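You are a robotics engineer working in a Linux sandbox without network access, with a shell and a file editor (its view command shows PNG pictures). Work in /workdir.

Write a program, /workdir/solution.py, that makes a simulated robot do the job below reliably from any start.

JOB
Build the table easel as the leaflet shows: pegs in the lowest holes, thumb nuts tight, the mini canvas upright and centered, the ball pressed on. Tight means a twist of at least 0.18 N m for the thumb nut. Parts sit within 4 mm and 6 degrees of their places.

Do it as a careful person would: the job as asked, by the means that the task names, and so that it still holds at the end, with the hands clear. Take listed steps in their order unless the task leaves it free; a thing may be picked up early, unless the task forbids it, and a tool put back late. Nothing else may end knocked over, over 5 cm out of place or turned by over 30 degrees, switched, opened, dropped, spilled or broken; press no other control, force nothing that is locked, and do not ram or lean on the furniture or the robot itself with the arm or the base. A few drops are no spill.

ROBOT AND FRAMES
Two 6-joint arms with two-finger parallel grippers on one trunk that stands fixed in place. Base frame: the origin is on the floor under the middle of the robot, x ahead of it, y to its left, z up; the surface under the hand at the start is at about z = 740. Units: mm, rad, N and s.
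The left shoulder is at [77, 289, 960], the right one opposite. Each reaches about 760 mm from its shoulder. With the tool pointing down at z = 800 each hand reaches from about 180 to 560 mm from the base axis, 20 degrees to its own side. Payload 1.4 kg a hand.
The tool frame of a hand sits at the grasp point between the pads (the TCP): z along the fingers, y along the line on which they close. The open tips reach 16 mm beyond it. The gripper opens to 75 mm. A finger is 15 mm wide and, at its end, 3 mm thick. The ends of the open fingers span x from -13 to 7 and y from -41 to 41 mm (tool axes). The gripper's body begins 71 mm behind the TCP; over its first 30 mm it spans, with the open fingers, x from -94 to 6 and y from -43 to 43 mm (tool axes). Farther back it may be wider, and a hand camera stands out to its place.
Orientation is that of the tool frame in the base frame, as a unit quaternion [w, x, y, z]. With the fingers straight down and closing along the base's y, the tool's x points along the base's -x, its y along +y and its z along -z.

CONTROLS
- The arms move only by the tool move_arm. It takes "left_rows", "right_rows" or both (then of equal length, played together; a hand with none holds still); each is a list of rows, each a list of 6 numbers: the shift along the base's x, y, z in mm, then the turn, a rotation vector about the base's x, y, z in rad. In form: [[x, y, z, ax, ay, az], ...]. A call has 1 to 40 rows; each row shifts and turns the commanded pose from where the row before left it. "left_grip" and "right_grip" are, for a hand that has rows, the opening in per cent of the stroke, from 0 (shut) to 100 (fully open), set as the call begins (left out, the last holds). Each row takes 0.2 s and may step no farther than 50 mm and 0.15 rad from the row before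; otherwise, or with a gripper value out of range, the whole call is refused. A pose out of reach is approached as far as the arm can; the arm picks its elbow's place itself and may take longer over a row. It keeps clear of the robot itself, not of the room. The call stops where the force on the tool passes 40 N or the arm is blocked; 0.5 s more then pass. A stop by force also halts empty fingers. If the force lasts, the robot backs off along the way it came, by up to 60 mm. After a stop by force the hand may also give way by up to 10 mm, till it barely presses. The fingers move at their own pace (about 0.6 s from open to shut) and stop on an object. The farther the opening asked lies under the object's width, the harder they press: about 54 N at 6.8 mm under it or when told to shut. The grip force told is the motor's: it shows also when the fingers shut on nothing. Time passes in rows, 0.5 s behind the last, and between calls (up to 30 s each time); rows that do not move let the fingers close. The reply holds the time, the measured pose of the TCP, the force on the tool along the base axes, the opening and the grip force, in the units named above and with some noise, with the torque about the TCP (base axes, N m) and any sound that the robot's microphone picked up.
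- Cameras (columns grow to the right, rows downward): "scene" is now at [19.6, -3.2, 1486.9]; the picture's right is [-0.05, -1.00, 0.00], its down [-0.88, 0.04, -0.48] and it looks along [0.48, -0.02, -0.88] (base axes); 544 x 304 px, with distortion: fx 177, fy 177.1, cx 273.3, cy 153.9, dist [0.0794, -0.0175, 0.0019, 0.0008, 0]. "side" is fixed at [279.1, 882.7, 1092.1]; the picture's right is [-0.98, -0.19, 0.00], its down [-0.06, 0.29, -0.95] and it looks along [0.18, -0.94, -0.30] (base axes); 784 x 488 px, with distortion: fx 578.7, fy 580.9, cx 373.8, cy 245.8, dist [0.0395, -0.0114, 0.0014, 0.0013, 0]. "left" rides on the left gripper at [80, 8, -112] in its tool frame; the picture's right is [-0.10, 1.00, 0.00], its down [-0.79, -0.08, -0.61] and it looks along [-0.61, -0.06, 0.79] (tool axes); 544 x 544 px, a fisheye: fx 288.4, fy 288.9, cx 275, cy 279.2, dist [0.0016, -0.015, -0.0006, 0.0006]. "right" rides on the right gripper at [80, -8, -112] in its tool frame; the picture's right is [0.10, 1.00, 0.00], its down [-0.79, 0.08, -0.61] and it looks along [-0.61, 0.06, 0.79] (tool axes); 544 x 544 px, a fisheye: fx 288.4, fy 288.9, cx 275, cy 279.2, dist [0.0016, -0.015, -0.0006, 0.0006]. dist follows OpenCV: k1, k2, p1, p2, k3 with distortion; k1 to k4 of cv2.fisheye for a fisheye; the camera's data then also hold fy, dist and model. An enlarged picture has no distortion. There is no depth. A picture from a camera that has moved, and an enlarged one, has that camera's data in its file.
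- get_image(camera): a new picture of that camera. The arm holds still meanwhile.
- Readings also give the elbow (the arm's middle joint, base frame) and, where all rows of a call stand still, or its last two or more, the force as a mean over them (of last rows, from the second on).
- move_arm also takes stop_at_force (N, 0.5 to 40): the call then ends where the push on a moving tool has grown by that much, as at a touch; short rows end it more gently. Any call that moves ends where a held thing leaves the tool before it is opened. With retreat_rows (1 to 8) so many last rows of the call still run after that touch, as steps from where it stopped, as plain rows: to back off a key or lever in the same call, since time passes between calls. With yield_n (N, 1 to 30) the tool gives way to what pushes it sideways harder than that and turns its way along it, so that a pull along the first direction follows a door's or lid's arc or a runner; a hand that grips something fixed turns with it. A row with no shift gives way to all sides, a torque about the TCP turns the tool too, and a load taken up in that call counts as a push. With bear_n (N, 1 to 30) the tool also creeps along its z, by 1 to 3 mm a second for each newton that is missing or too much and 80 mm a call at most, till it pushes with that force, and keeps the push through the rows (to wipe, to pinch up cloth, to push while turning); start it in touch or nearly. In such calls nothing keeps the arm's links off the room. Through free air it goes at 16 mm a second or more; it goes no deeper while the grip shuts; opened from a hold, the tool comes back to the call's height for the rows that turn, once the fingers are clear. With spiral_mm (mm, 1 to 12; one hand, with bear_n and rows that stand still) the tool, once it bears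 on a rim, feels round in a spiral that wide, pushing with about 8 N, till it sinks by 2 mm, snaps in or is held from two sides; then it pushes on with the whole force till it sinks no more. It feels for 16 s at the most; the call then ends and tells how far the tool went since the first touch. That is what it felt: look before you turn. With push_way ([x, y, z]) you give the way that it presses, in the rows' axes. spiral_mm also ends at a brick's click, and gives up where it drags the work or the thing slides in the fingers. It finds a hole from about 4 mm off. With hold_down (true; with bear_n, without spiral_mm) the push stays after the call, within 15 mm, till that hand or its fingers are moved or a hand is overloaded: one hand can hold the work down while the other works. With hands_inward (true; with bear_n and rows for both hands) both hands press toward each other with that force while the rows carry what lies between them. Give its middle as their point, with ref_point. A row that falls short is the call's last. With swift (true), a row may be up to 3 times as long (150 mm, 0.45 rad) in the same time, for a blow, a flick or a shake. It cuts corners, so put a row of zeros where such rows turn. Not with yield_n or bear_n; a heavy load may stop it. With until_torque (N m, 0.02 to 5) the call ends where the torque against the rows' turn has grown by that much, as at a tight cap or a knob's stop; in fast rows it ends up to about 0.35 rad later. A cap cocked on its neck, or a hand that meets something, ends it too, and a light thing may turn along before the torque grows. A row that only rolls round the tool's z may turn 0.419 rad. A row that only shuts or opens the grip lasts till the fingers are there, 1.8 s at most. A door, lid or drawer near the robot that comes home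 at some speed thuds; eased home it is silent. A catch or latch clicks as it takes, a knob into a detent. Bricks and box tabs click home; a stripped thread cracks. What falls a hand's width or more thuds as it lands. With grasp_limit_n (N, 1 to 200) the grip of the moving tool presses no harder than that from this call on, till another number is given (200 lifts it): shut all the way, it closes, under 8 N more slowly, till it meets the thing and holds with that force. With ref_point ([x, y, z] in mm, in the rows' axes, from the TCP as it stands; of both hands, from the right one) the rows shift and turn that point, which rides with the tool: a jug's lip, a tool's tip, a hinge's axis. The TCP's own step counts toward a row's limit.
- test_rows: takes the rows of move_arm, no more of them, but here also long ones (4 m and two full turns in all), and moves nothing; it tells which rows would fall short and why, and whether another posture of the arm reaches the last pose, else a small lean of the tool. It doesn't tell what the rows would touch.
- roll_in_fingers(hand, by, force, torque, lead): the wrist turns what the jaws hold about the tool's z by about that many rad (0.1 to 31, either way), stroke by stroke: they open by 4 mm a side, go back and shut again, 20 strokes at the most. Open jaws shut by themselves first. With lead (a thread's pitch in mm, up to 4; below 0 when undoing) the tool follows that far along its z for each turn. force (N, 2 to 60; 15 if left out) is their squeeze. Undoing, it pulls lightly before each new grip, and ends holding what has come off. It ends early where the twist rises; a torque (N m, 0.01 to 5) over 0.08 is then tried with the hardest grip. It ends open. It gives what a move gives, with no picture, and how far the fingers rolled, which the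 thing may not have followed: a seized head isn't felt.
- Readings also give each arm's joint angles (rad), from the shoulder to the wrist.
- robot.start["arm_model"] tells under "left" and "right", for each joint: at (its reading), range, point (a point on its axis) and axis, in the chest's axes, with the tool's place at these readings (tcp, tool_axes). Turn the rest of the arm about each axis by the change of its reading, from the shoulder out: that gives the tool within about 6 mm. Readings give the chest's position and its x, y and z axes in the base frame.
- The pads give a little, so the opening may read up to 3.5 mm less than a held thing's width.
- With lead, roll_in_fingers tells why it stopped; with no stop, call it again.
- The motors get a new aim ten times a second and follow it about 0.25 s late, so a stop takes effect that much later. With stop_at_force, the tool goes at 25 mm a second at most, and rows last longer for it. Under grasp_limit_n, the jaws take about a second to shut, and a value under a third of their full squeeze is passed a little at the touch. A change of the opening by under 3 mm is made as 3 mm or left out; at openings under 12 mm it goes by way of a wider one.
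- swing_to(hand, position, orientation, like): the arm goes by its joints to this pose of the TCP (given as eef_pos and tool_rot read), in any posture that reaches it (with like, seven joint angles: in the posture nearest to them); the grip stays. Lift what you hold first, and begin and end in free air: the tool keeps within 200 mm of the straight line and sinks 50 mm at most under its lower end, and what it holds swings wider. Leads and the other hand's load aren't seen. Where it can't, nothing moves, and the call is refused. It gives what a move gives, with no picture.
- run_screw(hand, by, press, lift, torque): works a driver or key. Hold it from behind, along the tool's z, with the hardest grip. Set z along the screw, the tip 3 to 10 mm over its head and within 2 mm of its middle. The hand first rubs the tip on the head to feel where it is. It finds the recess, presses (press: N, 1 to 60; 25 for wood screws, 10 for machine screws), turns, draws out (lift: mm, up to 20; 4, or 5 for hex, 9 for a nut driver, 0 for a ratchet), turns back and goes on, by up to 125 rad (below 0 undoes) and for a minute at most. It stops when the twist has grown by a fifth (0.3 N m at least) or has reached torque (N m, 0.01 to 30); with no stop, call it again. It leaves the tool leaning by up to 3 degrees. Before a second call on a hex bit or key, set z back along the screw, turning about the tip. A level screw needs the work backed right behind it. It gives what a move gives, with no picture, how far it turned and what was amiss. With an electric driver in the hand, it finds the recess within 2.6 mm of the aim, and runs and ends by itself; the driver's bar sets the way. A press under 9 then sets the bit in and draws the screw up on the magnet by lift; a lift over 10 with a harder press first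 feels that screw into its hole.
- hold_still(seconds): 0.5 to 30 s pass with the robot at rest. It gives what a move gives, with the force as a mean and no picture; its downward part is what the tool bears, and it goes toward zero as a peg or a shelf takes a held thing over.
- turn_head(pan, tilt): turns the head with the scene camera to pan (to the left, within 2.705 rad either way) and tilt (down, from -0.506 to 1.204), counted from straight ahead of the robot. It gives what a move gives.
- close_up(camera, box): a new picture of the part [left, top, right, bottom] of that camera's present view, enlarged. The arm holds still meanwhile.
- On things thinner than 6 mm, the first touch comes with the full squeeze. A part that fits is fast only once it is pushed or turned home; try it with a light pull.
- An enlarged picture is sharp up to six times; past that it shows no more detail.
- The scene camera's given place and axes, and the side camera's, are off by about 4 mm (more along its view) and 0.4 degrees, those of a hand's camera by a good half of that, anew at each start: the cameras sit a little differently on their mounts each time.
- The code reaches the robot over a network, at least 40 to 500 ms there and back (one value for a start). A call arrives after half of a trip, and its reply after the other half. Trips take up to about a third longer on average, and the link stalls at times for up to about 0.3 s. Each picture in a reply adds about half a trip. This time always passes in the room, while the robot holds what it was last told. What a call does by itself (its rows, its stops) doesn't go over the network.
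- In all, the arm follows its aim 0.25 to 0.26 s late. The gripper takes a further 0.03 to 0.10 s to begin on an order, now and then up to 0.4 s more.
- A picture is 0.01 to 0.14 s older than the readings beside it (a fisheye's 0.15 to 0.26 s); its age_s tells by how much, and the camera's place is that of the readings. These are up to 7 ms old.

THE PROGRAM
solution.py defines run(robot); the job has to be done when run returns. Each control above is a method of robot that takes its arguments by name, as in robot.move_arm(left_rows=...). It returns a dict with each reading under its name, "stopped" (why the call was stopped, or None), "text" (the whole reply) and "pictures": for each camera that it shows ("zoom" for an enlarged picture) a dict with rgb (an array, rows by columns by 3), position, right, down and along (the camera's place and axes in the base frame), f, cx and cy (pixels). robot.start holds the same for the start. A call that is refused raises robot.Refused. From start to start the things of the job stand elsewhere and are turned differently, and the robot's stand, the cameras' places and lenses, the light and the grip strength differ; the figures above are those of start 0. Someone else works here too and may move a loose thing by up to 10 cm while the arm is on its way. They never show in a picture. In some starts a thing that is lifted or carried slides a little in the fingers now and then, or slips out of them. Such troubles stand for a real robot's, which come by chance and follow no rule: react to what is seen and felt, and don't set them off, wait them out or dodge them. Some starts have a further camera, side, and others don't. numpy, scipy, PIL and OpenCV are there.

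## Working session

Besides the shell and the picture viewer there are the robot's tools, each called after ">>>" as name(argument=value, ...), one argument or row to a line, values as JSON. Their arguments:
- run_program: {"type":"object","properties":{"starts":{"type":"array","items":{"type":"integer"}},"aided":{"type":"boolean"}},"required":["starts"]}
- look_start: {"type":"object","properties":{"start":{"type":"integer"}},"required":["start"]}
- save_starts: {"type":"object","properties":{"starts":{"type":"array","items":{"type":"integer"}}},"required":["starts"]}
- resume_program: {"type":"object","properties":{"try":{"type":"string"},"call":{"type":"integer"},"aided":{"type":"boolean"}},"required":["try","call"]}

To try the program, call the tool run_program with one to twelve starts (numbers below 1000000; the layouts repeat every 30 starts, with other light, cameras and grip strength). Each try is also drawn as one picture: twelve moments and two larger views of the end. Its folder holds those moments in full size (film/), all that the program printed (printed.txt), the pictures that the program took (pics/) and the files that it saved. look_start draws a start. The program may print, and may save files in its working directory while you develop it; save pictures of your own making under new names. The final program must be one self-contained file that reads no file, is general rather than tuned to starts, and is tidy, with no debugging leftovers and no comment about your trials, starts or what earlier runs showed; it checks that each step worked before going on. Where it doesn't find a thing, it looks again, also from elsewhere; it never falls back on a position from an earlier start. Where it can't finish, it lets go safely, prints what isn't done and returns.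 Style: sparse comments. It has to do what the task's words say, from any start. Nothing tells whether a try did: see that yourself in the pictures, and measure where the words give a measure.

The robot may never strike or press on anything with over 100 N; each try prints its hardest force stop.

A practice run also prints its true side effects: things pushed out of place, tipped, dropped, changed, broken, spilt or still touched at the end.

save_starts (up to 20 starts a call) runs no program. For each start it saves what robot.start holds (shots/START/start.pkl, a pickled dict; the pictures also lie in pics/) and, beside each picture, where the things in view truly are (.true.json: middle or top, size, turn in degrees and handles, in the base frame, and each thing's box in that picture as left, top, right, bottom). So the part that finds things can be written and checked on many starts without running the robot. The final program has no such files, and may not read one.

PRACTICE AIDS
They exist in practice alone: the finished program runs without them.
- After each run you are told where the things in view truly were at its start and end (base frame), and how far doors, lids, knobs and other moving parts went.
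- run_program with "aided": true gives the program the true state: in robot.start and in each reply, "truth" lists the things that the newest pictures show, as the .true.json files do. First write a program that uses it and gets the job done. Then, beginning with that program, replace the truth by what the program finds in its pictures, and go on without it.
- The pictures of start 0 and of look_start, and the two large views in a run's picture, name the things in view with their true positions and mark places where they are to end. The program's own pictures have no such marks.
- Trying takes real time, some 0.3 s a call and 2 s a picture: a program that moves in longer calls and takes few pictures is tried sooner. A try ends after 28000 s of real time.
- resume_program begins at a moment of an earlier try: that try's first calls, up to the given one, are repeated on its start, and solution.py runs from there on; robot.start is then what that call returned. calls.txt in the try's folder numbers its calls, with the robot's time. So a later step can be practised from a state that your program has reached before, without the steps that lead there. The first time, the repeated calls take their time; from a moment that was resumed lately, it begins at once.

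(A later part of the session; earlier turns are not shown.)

```bash
cd /workdir && ls && cat build.sh && cat x10.py xall.py && wc -l src/*.py && ls runs | tail -20 && df -h . | tail -1
```

```text
__pycache__
armx.pkl
build.sh
calls.py
dev_head.py
dl.sh
drop.sh
e1.py
e2.py
e3.py
e4.py
err.pkl
exp1.py
exp2.py
exp3.py
exp4.py
exp5.py
fake.py
final.py
geo.json
geo.py
geo_new.json
head.txt
lastlog.sh
lib.py
meas.py
off.py
old
part.sh
pic.py
pics
prune.sh
runs
seg.sh
shots
solution.py
src
start0
study.py
study2.py
sub.py
summ.sh
t_ball.py
t_canvas.py
t_col.py
t_col2.py
t_col3.py
t_det.py
t_drag.py
t_err0.py
t_err1.py
t_err2.py
t_err3.py
t_far.py
t_fing.py
t_fl.py
t_geo.py
t_grip.py
t_grip2.py
t_hold.py
t_kin.py
t_lag.py
t_mem.py
t_mos.py
t_pick.py
t_pitch.py
t_q.py
t_rail.py
t_reach.py
t_site.py
t_surv.py
t_tumble.py
t_view.py
tile.py
tmp
x1.py
x10.py
x11.py
x12.py
x13.py
x14.py
x15.py
x16.py
x17.py
x18.py
x2.py
x3.py
x4.py
x5.py
x6.py
x7.py
x8.py
x9.py
xall.py
xprep.py
xr.py
#!/bin/bash
# build.sh extra.py...  -> solution.py (dev build)
cd /workdir; cat src/[a-y]_*.py dev_head.py "$@" > solution.py; python -m py_compile solution.py && wc -l solution.py
def job(b, first, last=99):
    t0 = time.time()
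    try:
        for n, (name, step, attempts) in list(enumerate(b.building() + b.tidying() + b.checking(), -4))[first + 4:last + 5]:
            b.persist(step, attempts); save('p' if n == -2 else f'{n + 1}', b)
            log('CLOCK', n, name.split()[-1], round(time.time() - t0), round(time.process_time()), *[judge(b, k).lstrip('abcdefghijklmnopqrstuvwxyz') for k in range(min(n + 1, 12))])
        log('DONE', round(time.time() - t0), round(time.process_time()))
    except Exception:
        log('FAILED', traceback.format_exc())
    b.stand_back()
    log('VERDICT', *[judge(b, n, n == 0) for n in range(12)])
def run(robot):
    job(Builder(Spy(robot)), -4)
   103 src/a_geom.py
    59 src/b_kin.py
    70 src/c_cam.py
   111 src/d_shape.py
    79 src/e_parts.py
   239 src/f_fit.py
   189 src/g_arm.py
   139 src/h_plan.py
   114 src/i_grips.py
   172 src/i_plot.py
   131 src/j_bench.py
   268 src/j_survey.py
   369 src/k_handle.py
   372 src/l_mate.py
   112 src/l_nut.py
   156 src/m_site.py
   236 src/n_build.py
  2919 total
055_start78
056_start78
057_start20
057_start21
057_start22
057_start23
057_start24
057_start25
057_start26
057_start27
057_start28
057_start29
059_start1
059_start22
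059_start24
059_start28
060_start31
060_start52
060_start54
060_start58
/dev/vda        252G   20G   62G  25% /
```

```bash
cd /workdir && cat src/m_site.py src/n_build.py
```

```text
# ---------------------------------------------------------------- choosing where the easel is built

STAGING = 2.0
YARD = Shape(GREY).box((-125, 125), (-107, 107), (0, 60)).done()


def built_before(seat, T):
    """Stand-ins for the easel on a base at T as it is when the seat's turn comes."""
    return [Node(T, shape=SHAPES["base"])] + [Node(T @ BEAM @ s.poses[0], shape=SHAPES[s.kind])
                                              for s in SEATS[:SEATS.index(seat)]]


class Planner(Fastener):
    def menu(self, seat):
        """Runs of tool poses (base's axes) that seat a part clear of the easel, their openings, and costs by arm."""
        thing, on_table = self.of_kind(seat.kind)[-seat.side], shift(0, 0, TABLE)
        coming, shut, width, dislike = grips_for(thing, seat.kind == "canvas")
        taking = np.array([self.pick_costs(a, thing, coming, opening(coming, shut, width), dislike) for a in self.arms])
        if seat.kind != "canvas":
            taking = np.minimum(taking, dislike + STAGING)
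        runs, grip, which = seat.runs(shut, width)
        runs, gaps, cost = BEAM @ runs, np.minimum(75, width[grip] + 10), np.full((2, len(runs)), NEVER)
        for row, values in zip(cost, taking):
            np.minimum.at(row, which, values[:, None] + 0 * which)
        keep = np.flatnonzero((cost.min(0) < NEVER) & (runs[:, 0, 2, 2] < 0.3))
        keep = keep[np.argsort(cost.min(0)[keep] + self.rng.uniform(0, 2, len(keep)))[:600]]
        for gap in np.unique(gaps[keep]):
            k = keep[gaps[keep] == gap]
            clear = hand_gaps((on_table @ runs[k]).reshape(-1, 4, 4), gap, built_before(seat, on_table), 5)
            cost[:, k] += strain(clear.reshape(len(k), -1).min(1), 7, 1)
        keep = keep[cost.min(0)[keep] < NEVER][:220]
        return runs[keep], gaps[keep], cost[:, keep]

    def movables(self):
        return [t for t in self.things if t.kind in GRIPS and t.kind not in ("base", "canvas") and t.parent is None]

    def far_parts(self, bodies, cost):
        """The far parts that cost more than that to take from among the bodies."""
        return [t for t in self.movables() if self.distance(middle(t)) > 560 and self.taking_cost(t, bodies) > cost]

    def clear(self, area):
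        for thing in self.movables():
            if part_gaps(thing.kind, thing.world()[None], [area], False)[0] < 0:
                self.clear_away(thing)

    def hemmed_in(self, thing):
        """Whether the easel, once it has grown, would keep the hands from a part."""
        seat = [s for s in SEATS if s.kind == thing.kind][-1]
        later = self.taking_cost(thing, [t for t in self.things if t.kind != "base"] + built_before(seat, self.site))
        return later > 8 and later > self.taking_cost(thing) + 4

    def sites(self):
        """Poses of the base from which every part can be seated, and their costs."""
        grid = [(x, y, a) for x in np.arange(self.edge + 100, 560, 20) for y in np.arange(-200, 241, 25)
                for a in np.arange(24) * 15 * DEG]
        T = np.array([shift(x, y, TABLE) @ turn(EZ, a) for x, y, a in grid] + [self.base().world()])
        T = T[apply(T, CLOUDS["base"])[..., 0].min(1) > self.edge + 3]
        fixed = [t for t in self.things if t.kind in ("holder", "block", "canvas")] + self.fixtures
        cost = strain(part_gaps("base", T, fixed + [self.lane()], False), 40, 10)
        for thing in self.far_parts(self.things, 12):
            inward = unit(min((self.shoulders() - middle(thing)) * (1, 1, 0), key=norm))
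            track = [Node(moved(thing.world(), s * inward), shape=thing.shape) for s in (50, 100, 150)]
            cost += np.minimum(8, strain(part_gaps("base", T, track, False), 40, 10))
        for thing in self.movables():
            own = apply(np.linalg.inv(T), apply(thing.world(), CLOUDS[thing.kind][::3]))
            cost += 1.2 * (np.abs(own[..., :2]) < YARD.high[:2]).all(2).any(1)
        menus = {seat: self.menu(seat) for seat in SEATS}
        for seat in sorted(SEATS, key=lambda s: len(menus[s][0])):
            T, cost = T[cost < NEVER], cost[cost < NEVER]
            runs, _, extra = menus[seat]
            for k in batches(len(T), 100):
                ends = T[k, None, None] @ runs[:, [0, -1]]
                by_arm = [self.reach_cost(a, ends) + e for a, e in zip(self.arms, extra)]
                cost[k] += np.min(by_arm, (0, 2), initial=NEVER)
        best = np.argsort(cost)[:40]
        T, cost = T[best], cost[best]
        for i in np.flatnonzero(cost < NEVER):
            for seat, (runs, gaps, extra) in menus.items():
                free, hindered = [], []
                for arm, e in zip(self.arms, extra):
                    plain = self.reach_cost(arm, T[i] @ runs) + e
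                    k = np.argsort(plain)[:12]
                    poses = (T[i] @ runs[k]).reshape(-1, 4, 4)
                    limbs = Space(arm, None, built_before(seat, T[i]) + fixed, 0).limbs(arm.joints(poses)[0]) + 4
                    clear = np.minimum(limbs, hand_gaps(poses, gaps[k].max(), fixed + [PLATFORM], NEVER))
                    free.append(plain.min())
                    hindered.append((plain[k] + strain(clear.reshape(len(k), -1).min(1), 20, 4)).min())
                cost[i] += min(hindered) - min(free)
        return T[cost < NEVER], cost[cost < NEVER]

    def carry(self, thing, plan):
        if plan is None:
            raise Trouble(f"the {thing.kind} can't be moved")
        self.pick(thing, plan)
        self.put_down(plan.arm, plan.goal)

    def bring_near(self):
        """Drags in the parts that are too far away to be gripped, and tells whether there were any."""
        for count in range(6):
            plans = [(self.drag_plan(t), t) for t in self.far_parts([self.base()], 22)]
            plan, thing = min(plans, key=lambda p: p[0].cost, default=(None, None))
            if not plans or plan.cost >= NEVER:
                break
            self.drag(thing, plan)
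            self.survey()
        return count > 0

    def clear_away(self, thing):
        spots, crowding = self.spots(thing)
        near = norm(apply(spots, [thing.shape.centre])[:, 0, :2] - self.site[:2, 3], axis=1)
        cost = crowding + np.maximum(0, 260 - near) / 50
        best = np.argsort(cost)[:60]
        self.carry(thing, self.transfer_plan(thing, spots[best], cost[best]))

    def make_site(self):
        """Clears the place chosen for the easel, sets the base down there and leaves every part within reach."""
        if self.site is None:
            T, cost = self.sites()
            if not len(T):
                raise Trouble("there is no place to build the easel")
            self.site = T[np.argmin(cost - 1.5 * np.isclose(T, self.base().world()).all((1, 2)))]
            self.reserved = [Node(self.site, shape=YARD), self.lane()]
            log("SITE", self.site[:3, 3], yaw_of(self.site) / DEG, cost.min())
        self.clear(self.reserved[0])
        self.free_parts()
        self.move_base()
        self.bring_near()
        self.free_parts()

    def free_parts(self):
        for thing in self.movables():
            if self.hemmed_in(thing):
                log("HEMMED", thing.kind)
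                self.clear_away(thing)

    def move_base(self):
        base = self.base()
        for _ in range(4):
            d = gap_between(base.world(), self.site)
            if norm(d[:2]) < 14 and abs(d[5]) < 6 * DEG:
                return
            plan = self.transfer_plan(base, self.site[None], np.zeros(1))
            log("BASE", plan and (plan.arm.hand, plan.cost))
            if plan is None or plan.cost > 12:
                spots = np.array([moved(self.site @ turn(EZ, a * 20 * DEG), (x, y, 0)) for a in range(18)
                                  for x in (0, 40) for y in (-60, 0, 60)])
                spots = spots[apply(spots, CLOUDS["base"])[..., 0].min(1) > self.edge]
                cost = strain(part_gaps("base", spots, [t for t in self.things if t is not base], False), 25, 8)
                halfway = self.transfer_plan(base, spots, cost + np.abs(gap_between(spots, self.site)[:, 5]))
                log("HALFWAY", halfway and (halfway.arm.hand, halfway.cost))
                plan = halfway if plan is None or halfway and halfway.cost + 5 < plan.cost else plan
            self.carry(base, plan)
            self.look_at(plan.arm, base, 10)
        raise Trouble("the base can't be brought to its place")


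# ---------------------------------------------------------------- the job

# How far a nut or the ball may stand out before it is made fast.
HIGHEST_LOOSE = dict(nut=8.5, ball=4.5)


class Builder(Planner):
    def get_ready(self):
        for arm in self.arms:
            self.aim_camera(arm)
            arm.follow([PARKED])

    def get_bearings(self):
        for arm in self.arms:
            arm.forget()
            self.park(arm)
        self.first_survey()
        self.base().loosen()
        for arm in self.arms:
            self.calibrate(arm)
        self.align_head()

    def line_up(self, arm, seat):
        """Brings the held part before its seat and returns the pose to seat it in."""
        thing = arm.held
        for _ in range(3):
            cost, P = self.seat_costs(arm, seat, thing, inv(thing.local())[None], np.array([arm.gap]),
                                      self.guide(seat), -2.5)
            log("line up", cost)
            if cost[0] >= NEVER:
                raise Trouble(f"the {thing.kind} is held badly")
            before = thing.local()
            self.go(arm, arm.joints(self.tool_at(arm, seat, P[0], seat.travel + 18))[0])
            self.check_hold(arm)
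            slid = gap_between(before, thing.local())
            if norm(slid[:3]) + 100 * norm(slid[3:]) < 8:
                break
        return P[0]

    def lead_in(self, arm, seat, P, mouths):
        self.at_seat = seat, P
        for mouth in mouths:
            self.thread(arm, seat, P, mouth)
        if seat.kind in HIGHEST_LOOSE:
            arm.slide(self.tool_at(arm, seat, P, 3 if seat.kind == "nut" else 0), 3, trust=0)
        else:
            self.send_home(arm, seat, P)
        self.release(arm, seat, P)
        self.withdraw(arm)
        self.at_seat = None
        self.find_seated(arm, seat, RIVALS)
        self.dismiss_eye()

    def insert(self, seat):
        arm = next((a for a in self.arms if a.held), None) or self.fetch(seat)
        P = self.line_up(arm, seat)
        self.post_eye(arm, seat, P, seat.mouths[0])
        self.sight(arm, seat, P, seat.mouths[0], 14 if seat.kind == "canvas" else 8)
        save(f"{SEATS.index(seat)}h{self.robot.calls}", self, P=P)
        self.lead_in(arm, seat, P, seat.mouths)

    def reseat(self, seat, afresh):
        """Takes hold of a part that doesn't sit as it should and works it home, if need be from the start."""
        thing, P = self.seated[seat], seat.poses[0]
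        plan = self.direct_plan(seat, thing)
        arm = plan.arm
        log("RESEAT", seat.kind, arm.hand, plan.cost, afresh)
        if plan.cost >= NEVER:
            raise Trouble(f"the {seat.kind} can't be taken hold of again")
        self.park(self.other(arm))
        self.go(arm, arm.joints(self.approach(thing.world() @ plan.shut)[2])[0], plan.gap)
        for step in (1, 0):
            self.find_seated(arm, seat)
            arm.slide(self.approach(thing.world() @ plan.shut)[step], 6, trust=0.4)
        self.close_on(thing, plan)
        del self.seated[seat]
        self.at_seat = seat, P
        self.post_eye(arm, seat, P, 10)
        out = self.sight(arm, seat, P, seat.tell, 8)[1]
        mouths = [m for m in seat.mouths if m < out + 2 or afresh and m == seat.mouths[-1]]
        self.lead_in(arm, seat, P, [] if self.covered(seat) else mouths)

    def covered(self, seat):
        return any(s in self.seated and s.kind != seat.kind for s in SEATS[SEATS.index(seat):])

    def astray(self, seat):
        d = self.offset(self.seated[seat], seat, seat.poses[0])
        if seat.kind == "canvas":
            return abs(d[0]) > 2 or abs(d[1]) > 4 or norm(d[3:]) > 5 * DEG
        return norm(np.cross(d[:3], seat.out)) > 5 or norm(np.cross(d[3:], seat.out)) > 7 * DEG

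    def sits_well(self, seat):
        loose = seat.kind in HIGHEST_LOOSE and seat not in self.fastened
        return self.height(seat) < (HIGHEST_LOOSE if loose else HIGHEST)[seat.kind] and not self.astray(seat)

    def adopt(self, seat):
        """Looks whether a part that is lost or in doubt is in its place."""
        if seat not in self.seated:
            thing = new_thing(seat.kind, self.guide(seat) @ seat.poses[0])
            self.seated[seat] = thing.put(inv(self.base().world()) @ thing.T, self.base())
            self.things.append(thing)
        self.seated[seat].doubted = False
        if not self.inspect(seat):
            self.mistrust(self.seated[seat])
            self.things.remove(self.seated.pop(seat))
            self.survey()

    def install(self, seat):
        lost = seat not in self.seated and not self.loose(seat.kind) and not any(a.held for a in self.arms)
        if lost or seat in self.seated and self.seated[seat].doubted:
            self.adopt(seat)
        if seat not in self.seated:
            if seat.kind == "canvas":
                self.clear(self.lane())
            self.insert(seat)
        self.put_right(seat)
        if seat.kind in HIGHEST_LOOSE and seat not in self.fastened:
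            (self.tighten if seat.kind == "nut" else self.press)(seat)

    def put_right(self, seat):
        for attempt in range(3):
            if self.sits_well(seat) or self.inspect(seat) and self.sits_well(seat):
                return
            if seat in self.fastened:
                self.fastened.remove(seat)
            else:
                self.reseat(seat, attempt > 0 or seat.kind != "canvas" and self.astray(seat))
        if not self.sits_well(seat):
            raise Trouble(f"the {seat.kind} doesn't sit in its place")

    def check(self, seat):
        if seat in self.seated and not self.inspect(seat):
            raise Trouble(f"the {seat.kind} can't be made out in its place")
        self.install(seat)

    def lay_down(self, arm):
        thing = arm.held
        rest = min(resting(thing.kind), key=lambda T: -T[2, :3] @ thing.taken_from[2, :3])
        spots, cost = self.spots(thing, rest if thing.kind == "canvas" else thing.taken_from)
        runs = self.approach(spots @ inv(thing.local()))
        cost = cost + self.reach_cost(arm, runs)
        best = np.argsort(cost)[:60]
        bodies = [t for t in self.things if t is not thing] + self.fixtures
        cost = cost[best] + self.room_cost(arm, runs[best], np.full(len(best), min(75, arm.gap + 13)), bodies)
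        self.put_down(arm, spots[best[cost.argmin()]])
        self.mistrust(thing)

    def back_out(self, arm, seat, P):
        """Draws the held part off the easel; leaves it there if it bears other parts or doesn't come."""
        way, out = self.way_out(seat), self.offset(arm.held, seat, P)[:3] @ seat.out
        if not self.covered(seat):
            arm.slide(moved(arm.T, way * max(0, seat.travel + 10 - out)), 5, stop_at_force=18)
        if self.covered(seat) or self.offset(arm.held, seat, P)[:3] @ seat.out < seat.mouths[0] - 3:
            self.release(arm, seat, P)
            self.seated[seat].doubted = True

    def free_hands(self, keep=()):
        """Draws the hands back from the work and lays down what they hold, save the kinds to keep."""
        for arm in sorted(self.arms, key=lambda a: a.held is None):
            if arm.held and arm.gap < 2:
                self.mistrust(arm.held)
                self.things.remove(arm.held)
                arm.held = None
            if arm.held is None and arm.gap < KNOB_GAP - 2:
                arm.set_gap(KNOB_GAP)
            if arm.held and self.at_seat:
                self.back_out(arm, *self.at_seat)
            self.withdraw(arm)
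        self.eye = self.at_seat = None
        self.steady.clear()
        for arm in self.arms:
            if arm.held and arm.held.kind not in keep:
                self.park(self.other(arm))
                self.lay_down(arm)

    def persist(self, step, attempts):
        for attempt in range(attempts):
            try:
                if attempt and self.aligned:
                    self.free_hands(["canvas"] * (attempt % 3 > 0))
                    self.survey()
                return step()
            except (Trouble, ValueError, self.robot.Refused) as trouble:
                log("TROUBLE", trouble, "" if isinstance(trouble, Trouble) else traceback.format_exc())
                save(f"t{self.robot.calls}", self)
                if attempt == attempts - 1:
                    raise

    def work(self, steps):
        """Takes the steps in turn, each with its number of attempts, and returns the names of those left undone."""
        for i, (name, step, attempts) in enumerate(steps):
            try:
                self.persist(step, attempts)
            except Exception as trouble:
                print(f"Stopped while {name}: {trouble}.")
                self.stand_back()
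                return [name for name, _, _ in steps[i:]]
        return []

    def building(self):
        return ([("getting ready", self.get_ready, 1), ("taking bearings", self.get_bearings, 6),
                 ("finding the parts", self.survey, 2), ("setting the base down", self.make_site, 8)]
                + [(f"fitting the {s.kind}", partial(self.install, s), 8) for s in SEATS])

    def tidying(self):
        return [("putting the canvas holder back", self.restore_holder, 4)]

    def checking(self):
        return [(f"checking the {s.kind}", partial(self.check, s), 3) for s in SEATS[-3:]]

    def stand_back(self):
        for step in (self.free_hands, *(partial(self.drop_gently, arm) for arm in self.arms),
                     *(partial(self.park, arm) for arm in self.arms)):
            try:
                step()
            except Exception as trouble:
                print(f"While standing back: {trouble}")

    def drop_gently(self, arm):
        """Lowers what is still held till it rests on something, and lets go."""
        if arm.held:
            arm.slide(moved(arm.T, (TABLE - apply(arm.held.world(), arm.held.shape.verts)[:, 2].min()) * EZ), 5,
                      stop_at_force=8)
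            self.let_go(arm)
            self.withdraw(arm)


def run(robot):
    builder = Builder(robot)
    unbuilt = builder.work(builder.building())
    untidy = builder.work(builder.tidying())
    undone = (unbuilt or builder.work(builder.checking())) + untidy
    builder.stand_back()
    print(f"Not done: {', '.join(undone)}." if undone else "The easel is built.")
```

```bash
cd /workdir && ./build.sh x10.py xall.py && cat summ.sh && cat dev_head.py | head -120
```

```text
3011 solution.py
#!/bin/bash
# summ.sh NNN : one short block per start
cd /workdir; for d in runs/$1_*; do echo "== $d miss $(grep -c ^MISS $d/log.txt) stir $(grep -c ^STIR $d/log.txt) jam $(grep -c ^JAM $d/log.txt) staged $(grep -c ^put $d/log.txt) calls $(wc -l < $d/calls.txt) last $(grep ^CLOCK $d/log.txt | tail -1 | cut -d" " -f2-5)"; grep -n -e ^TROUBLE -e ^RESEAT -e ^DONE -e Error -e 'left the tool' -e 'thud' $d/log.txt | cut -c1-110 | head -${2:-8}; grep ^VERDICT $d/log.txt; done

import pickle, time, traceback
LOG = open("log.txt", "w")
np.set_printoptions(precision=2, suppress=True, linewidth=200)
def log(*a):
    print(*a, file=LOG, flush=True)
NAMES={'easel base':'base','easel upright':'upright','ledge peg':'peg','canvas ledge':'ledge','cross rail':'rail','thumb nut':'nut','easel mast':'mast','mini canvas':'canvas','canvas clamp':'clamp','mast ball':'ball','canvas holder':'holder','peg holder':'block'}
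def truth_pose(t):
    T=pose(t['centre'],rot(EZ*t['yaw']*DEG)@rot(EX*t['tilt']*DEG))
    if t['name']=='mini canvas': return T@turn(EX,-math.pi/2)@shift(0,0,-75)
    if t['name']=='ledge peg': T=T@turn(EX,math.pi)
    return T@shift(0,0,-t['size'][2]/2)
def aided(robot, cls=None):
    b = (cls or Planner)(Spy(robot))
    b.things = [new_thing(NAMES[t['name']], truth_pose(t), 1, 1) for t in robot.start['truth'] if t['name'] in NAMES]
    b.of_kind('base')[0].loosen()
    x = b.of_kind('block')[0].T[0, 3] + 340
    b.edge = x - 340 - 95
    b.fixtures = [Node(np.eye(4), shape=Shape(WHITE).solid([(x + a, y, z) for y in (-400, 300) for a, z in ((0, 740), (150, 1010), (250, 740))]).done())]
    for a in b.arms: b.aim_camera(a)
    for a in b.arms: a.follow([PARKED])
    return b

class Spy:
    def __init__(self, robot, calls=0):
        self.__dict__.update(r=robot, calls=calls, start=robot.start, Refused=robot.Refused, last=None, known={})
    def __getattr__(self, name):
        f = getattr(self.r, name)
        def call(**kw):
            self.calls += 1
            r = f(**kw); self.last = r
            if name in ('get_image', 'close_up'):
                for k in {t['name'] for t in r.get('truth', [])}: self.known[k] = [t for t in r['truth'] if t['name'] == k]
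            extra = [l for l in r['text'].split('\n') if not l.startswith(('time', 'left_', 'right_', 'chest', 'head', 'left j', 'right j', 'picture', 'truth', 'stops so far')) and l.strip()]
            if extra and name not in ('get_image', 'close_up'): log('   #', self.calls, name, *extra)
            return r
        return call
class _P(pickle.Pickler):
    def persistent_id(self, o):
        if isinstance(o, Spy): return ('robot',)
        if isinstance(o, type) and globals().get(o.__name__) is o and o.__module__ == __name__: return ('class', o.__name__)
        if isinstance(o, Shape):
            for k, s in SHAPES.items():
                if s is o: return ('shape', k)
        if isinstance(o, Seat): return ('seat', SEATS.index(o))
def save(tag, b, **more):
    with open(f'state_{tag}.pkl', 'wb') as f: _P(f).dump((b, b.robot.calls, more))
    log('SAVED', tag, 'call', b.robot.calls)
def load(robot, path):
    spy = Spy(robot)
    class U(pickle.Unpickler):
        def persistent_load(self, p):
            return spy if p[0] == 'robot' else globals()[p[1]] if p[0] == 'class' else SHAPES[p[1]] if p[0] == 'shape' else SEATS[p[1]]
    b, spy.calls, more = U(open('/workdir/runs/' + path, 'rb')).load()
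    b.__dict__.setdefault("aligned", True)
    return b, more
def truth(b, *kinds):
    return [(NAMES[t['name']], t['centre'], t['yaw'], t['tilt']) for t in b.robot.get_image(camera='scene')['truth'] if NAMES.get(t['name']) in kinds]
SHOWN = [0]
def show(fit, views):
    ims = []
    for view in views:
        im = view.rgb.copy()
        for t in fit.traces:
            if t.view is not view: continue
            for p, h in zip(t.uv + t.offsets()[:, None] * t.across, t.hit):
                cv2.circle(im, tuple(int(round(c * 16)) for c in p), 12, (0, 255, 0) if h > .3 else (255, 0, 255), -1, cv2.LINE_AA, 4)
        ims.append(cv2.resize(im, (544, 544)) if im.shape[:2] != (544, 544) else im)
    SHOWN[0] += 1
    cv2.imwrite(f'w{SHOWN[0]:03d}.jpg', np.hstack(ims)[..., ::-1]); log('     shown', SHOWN[0])
def judge(b, n, fresh=False):
    if fresh and 'truth' in b.robot.start: b.robot.get_image(camera='scene')
    T = b.robot.known
    if 'easel base' not in T: return ''
    seat = SEATS[n]; t = T['easel base'][0]
    beam = truth_pose(t) @ BEAM
    want = apply(seat.poses[0], SHAPES[seat.kind].centre)
    c = [apply(inv(beam), t['centre']) - want for name, ts in T.items() if NAMES.get(name) == seat.kind for t in ts]
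    return f"{seat.kind}{np.round(min(c, key=norm), 0).astype(int).tolist()}".replace(' ', '') if c else seat.kind + '?'
```

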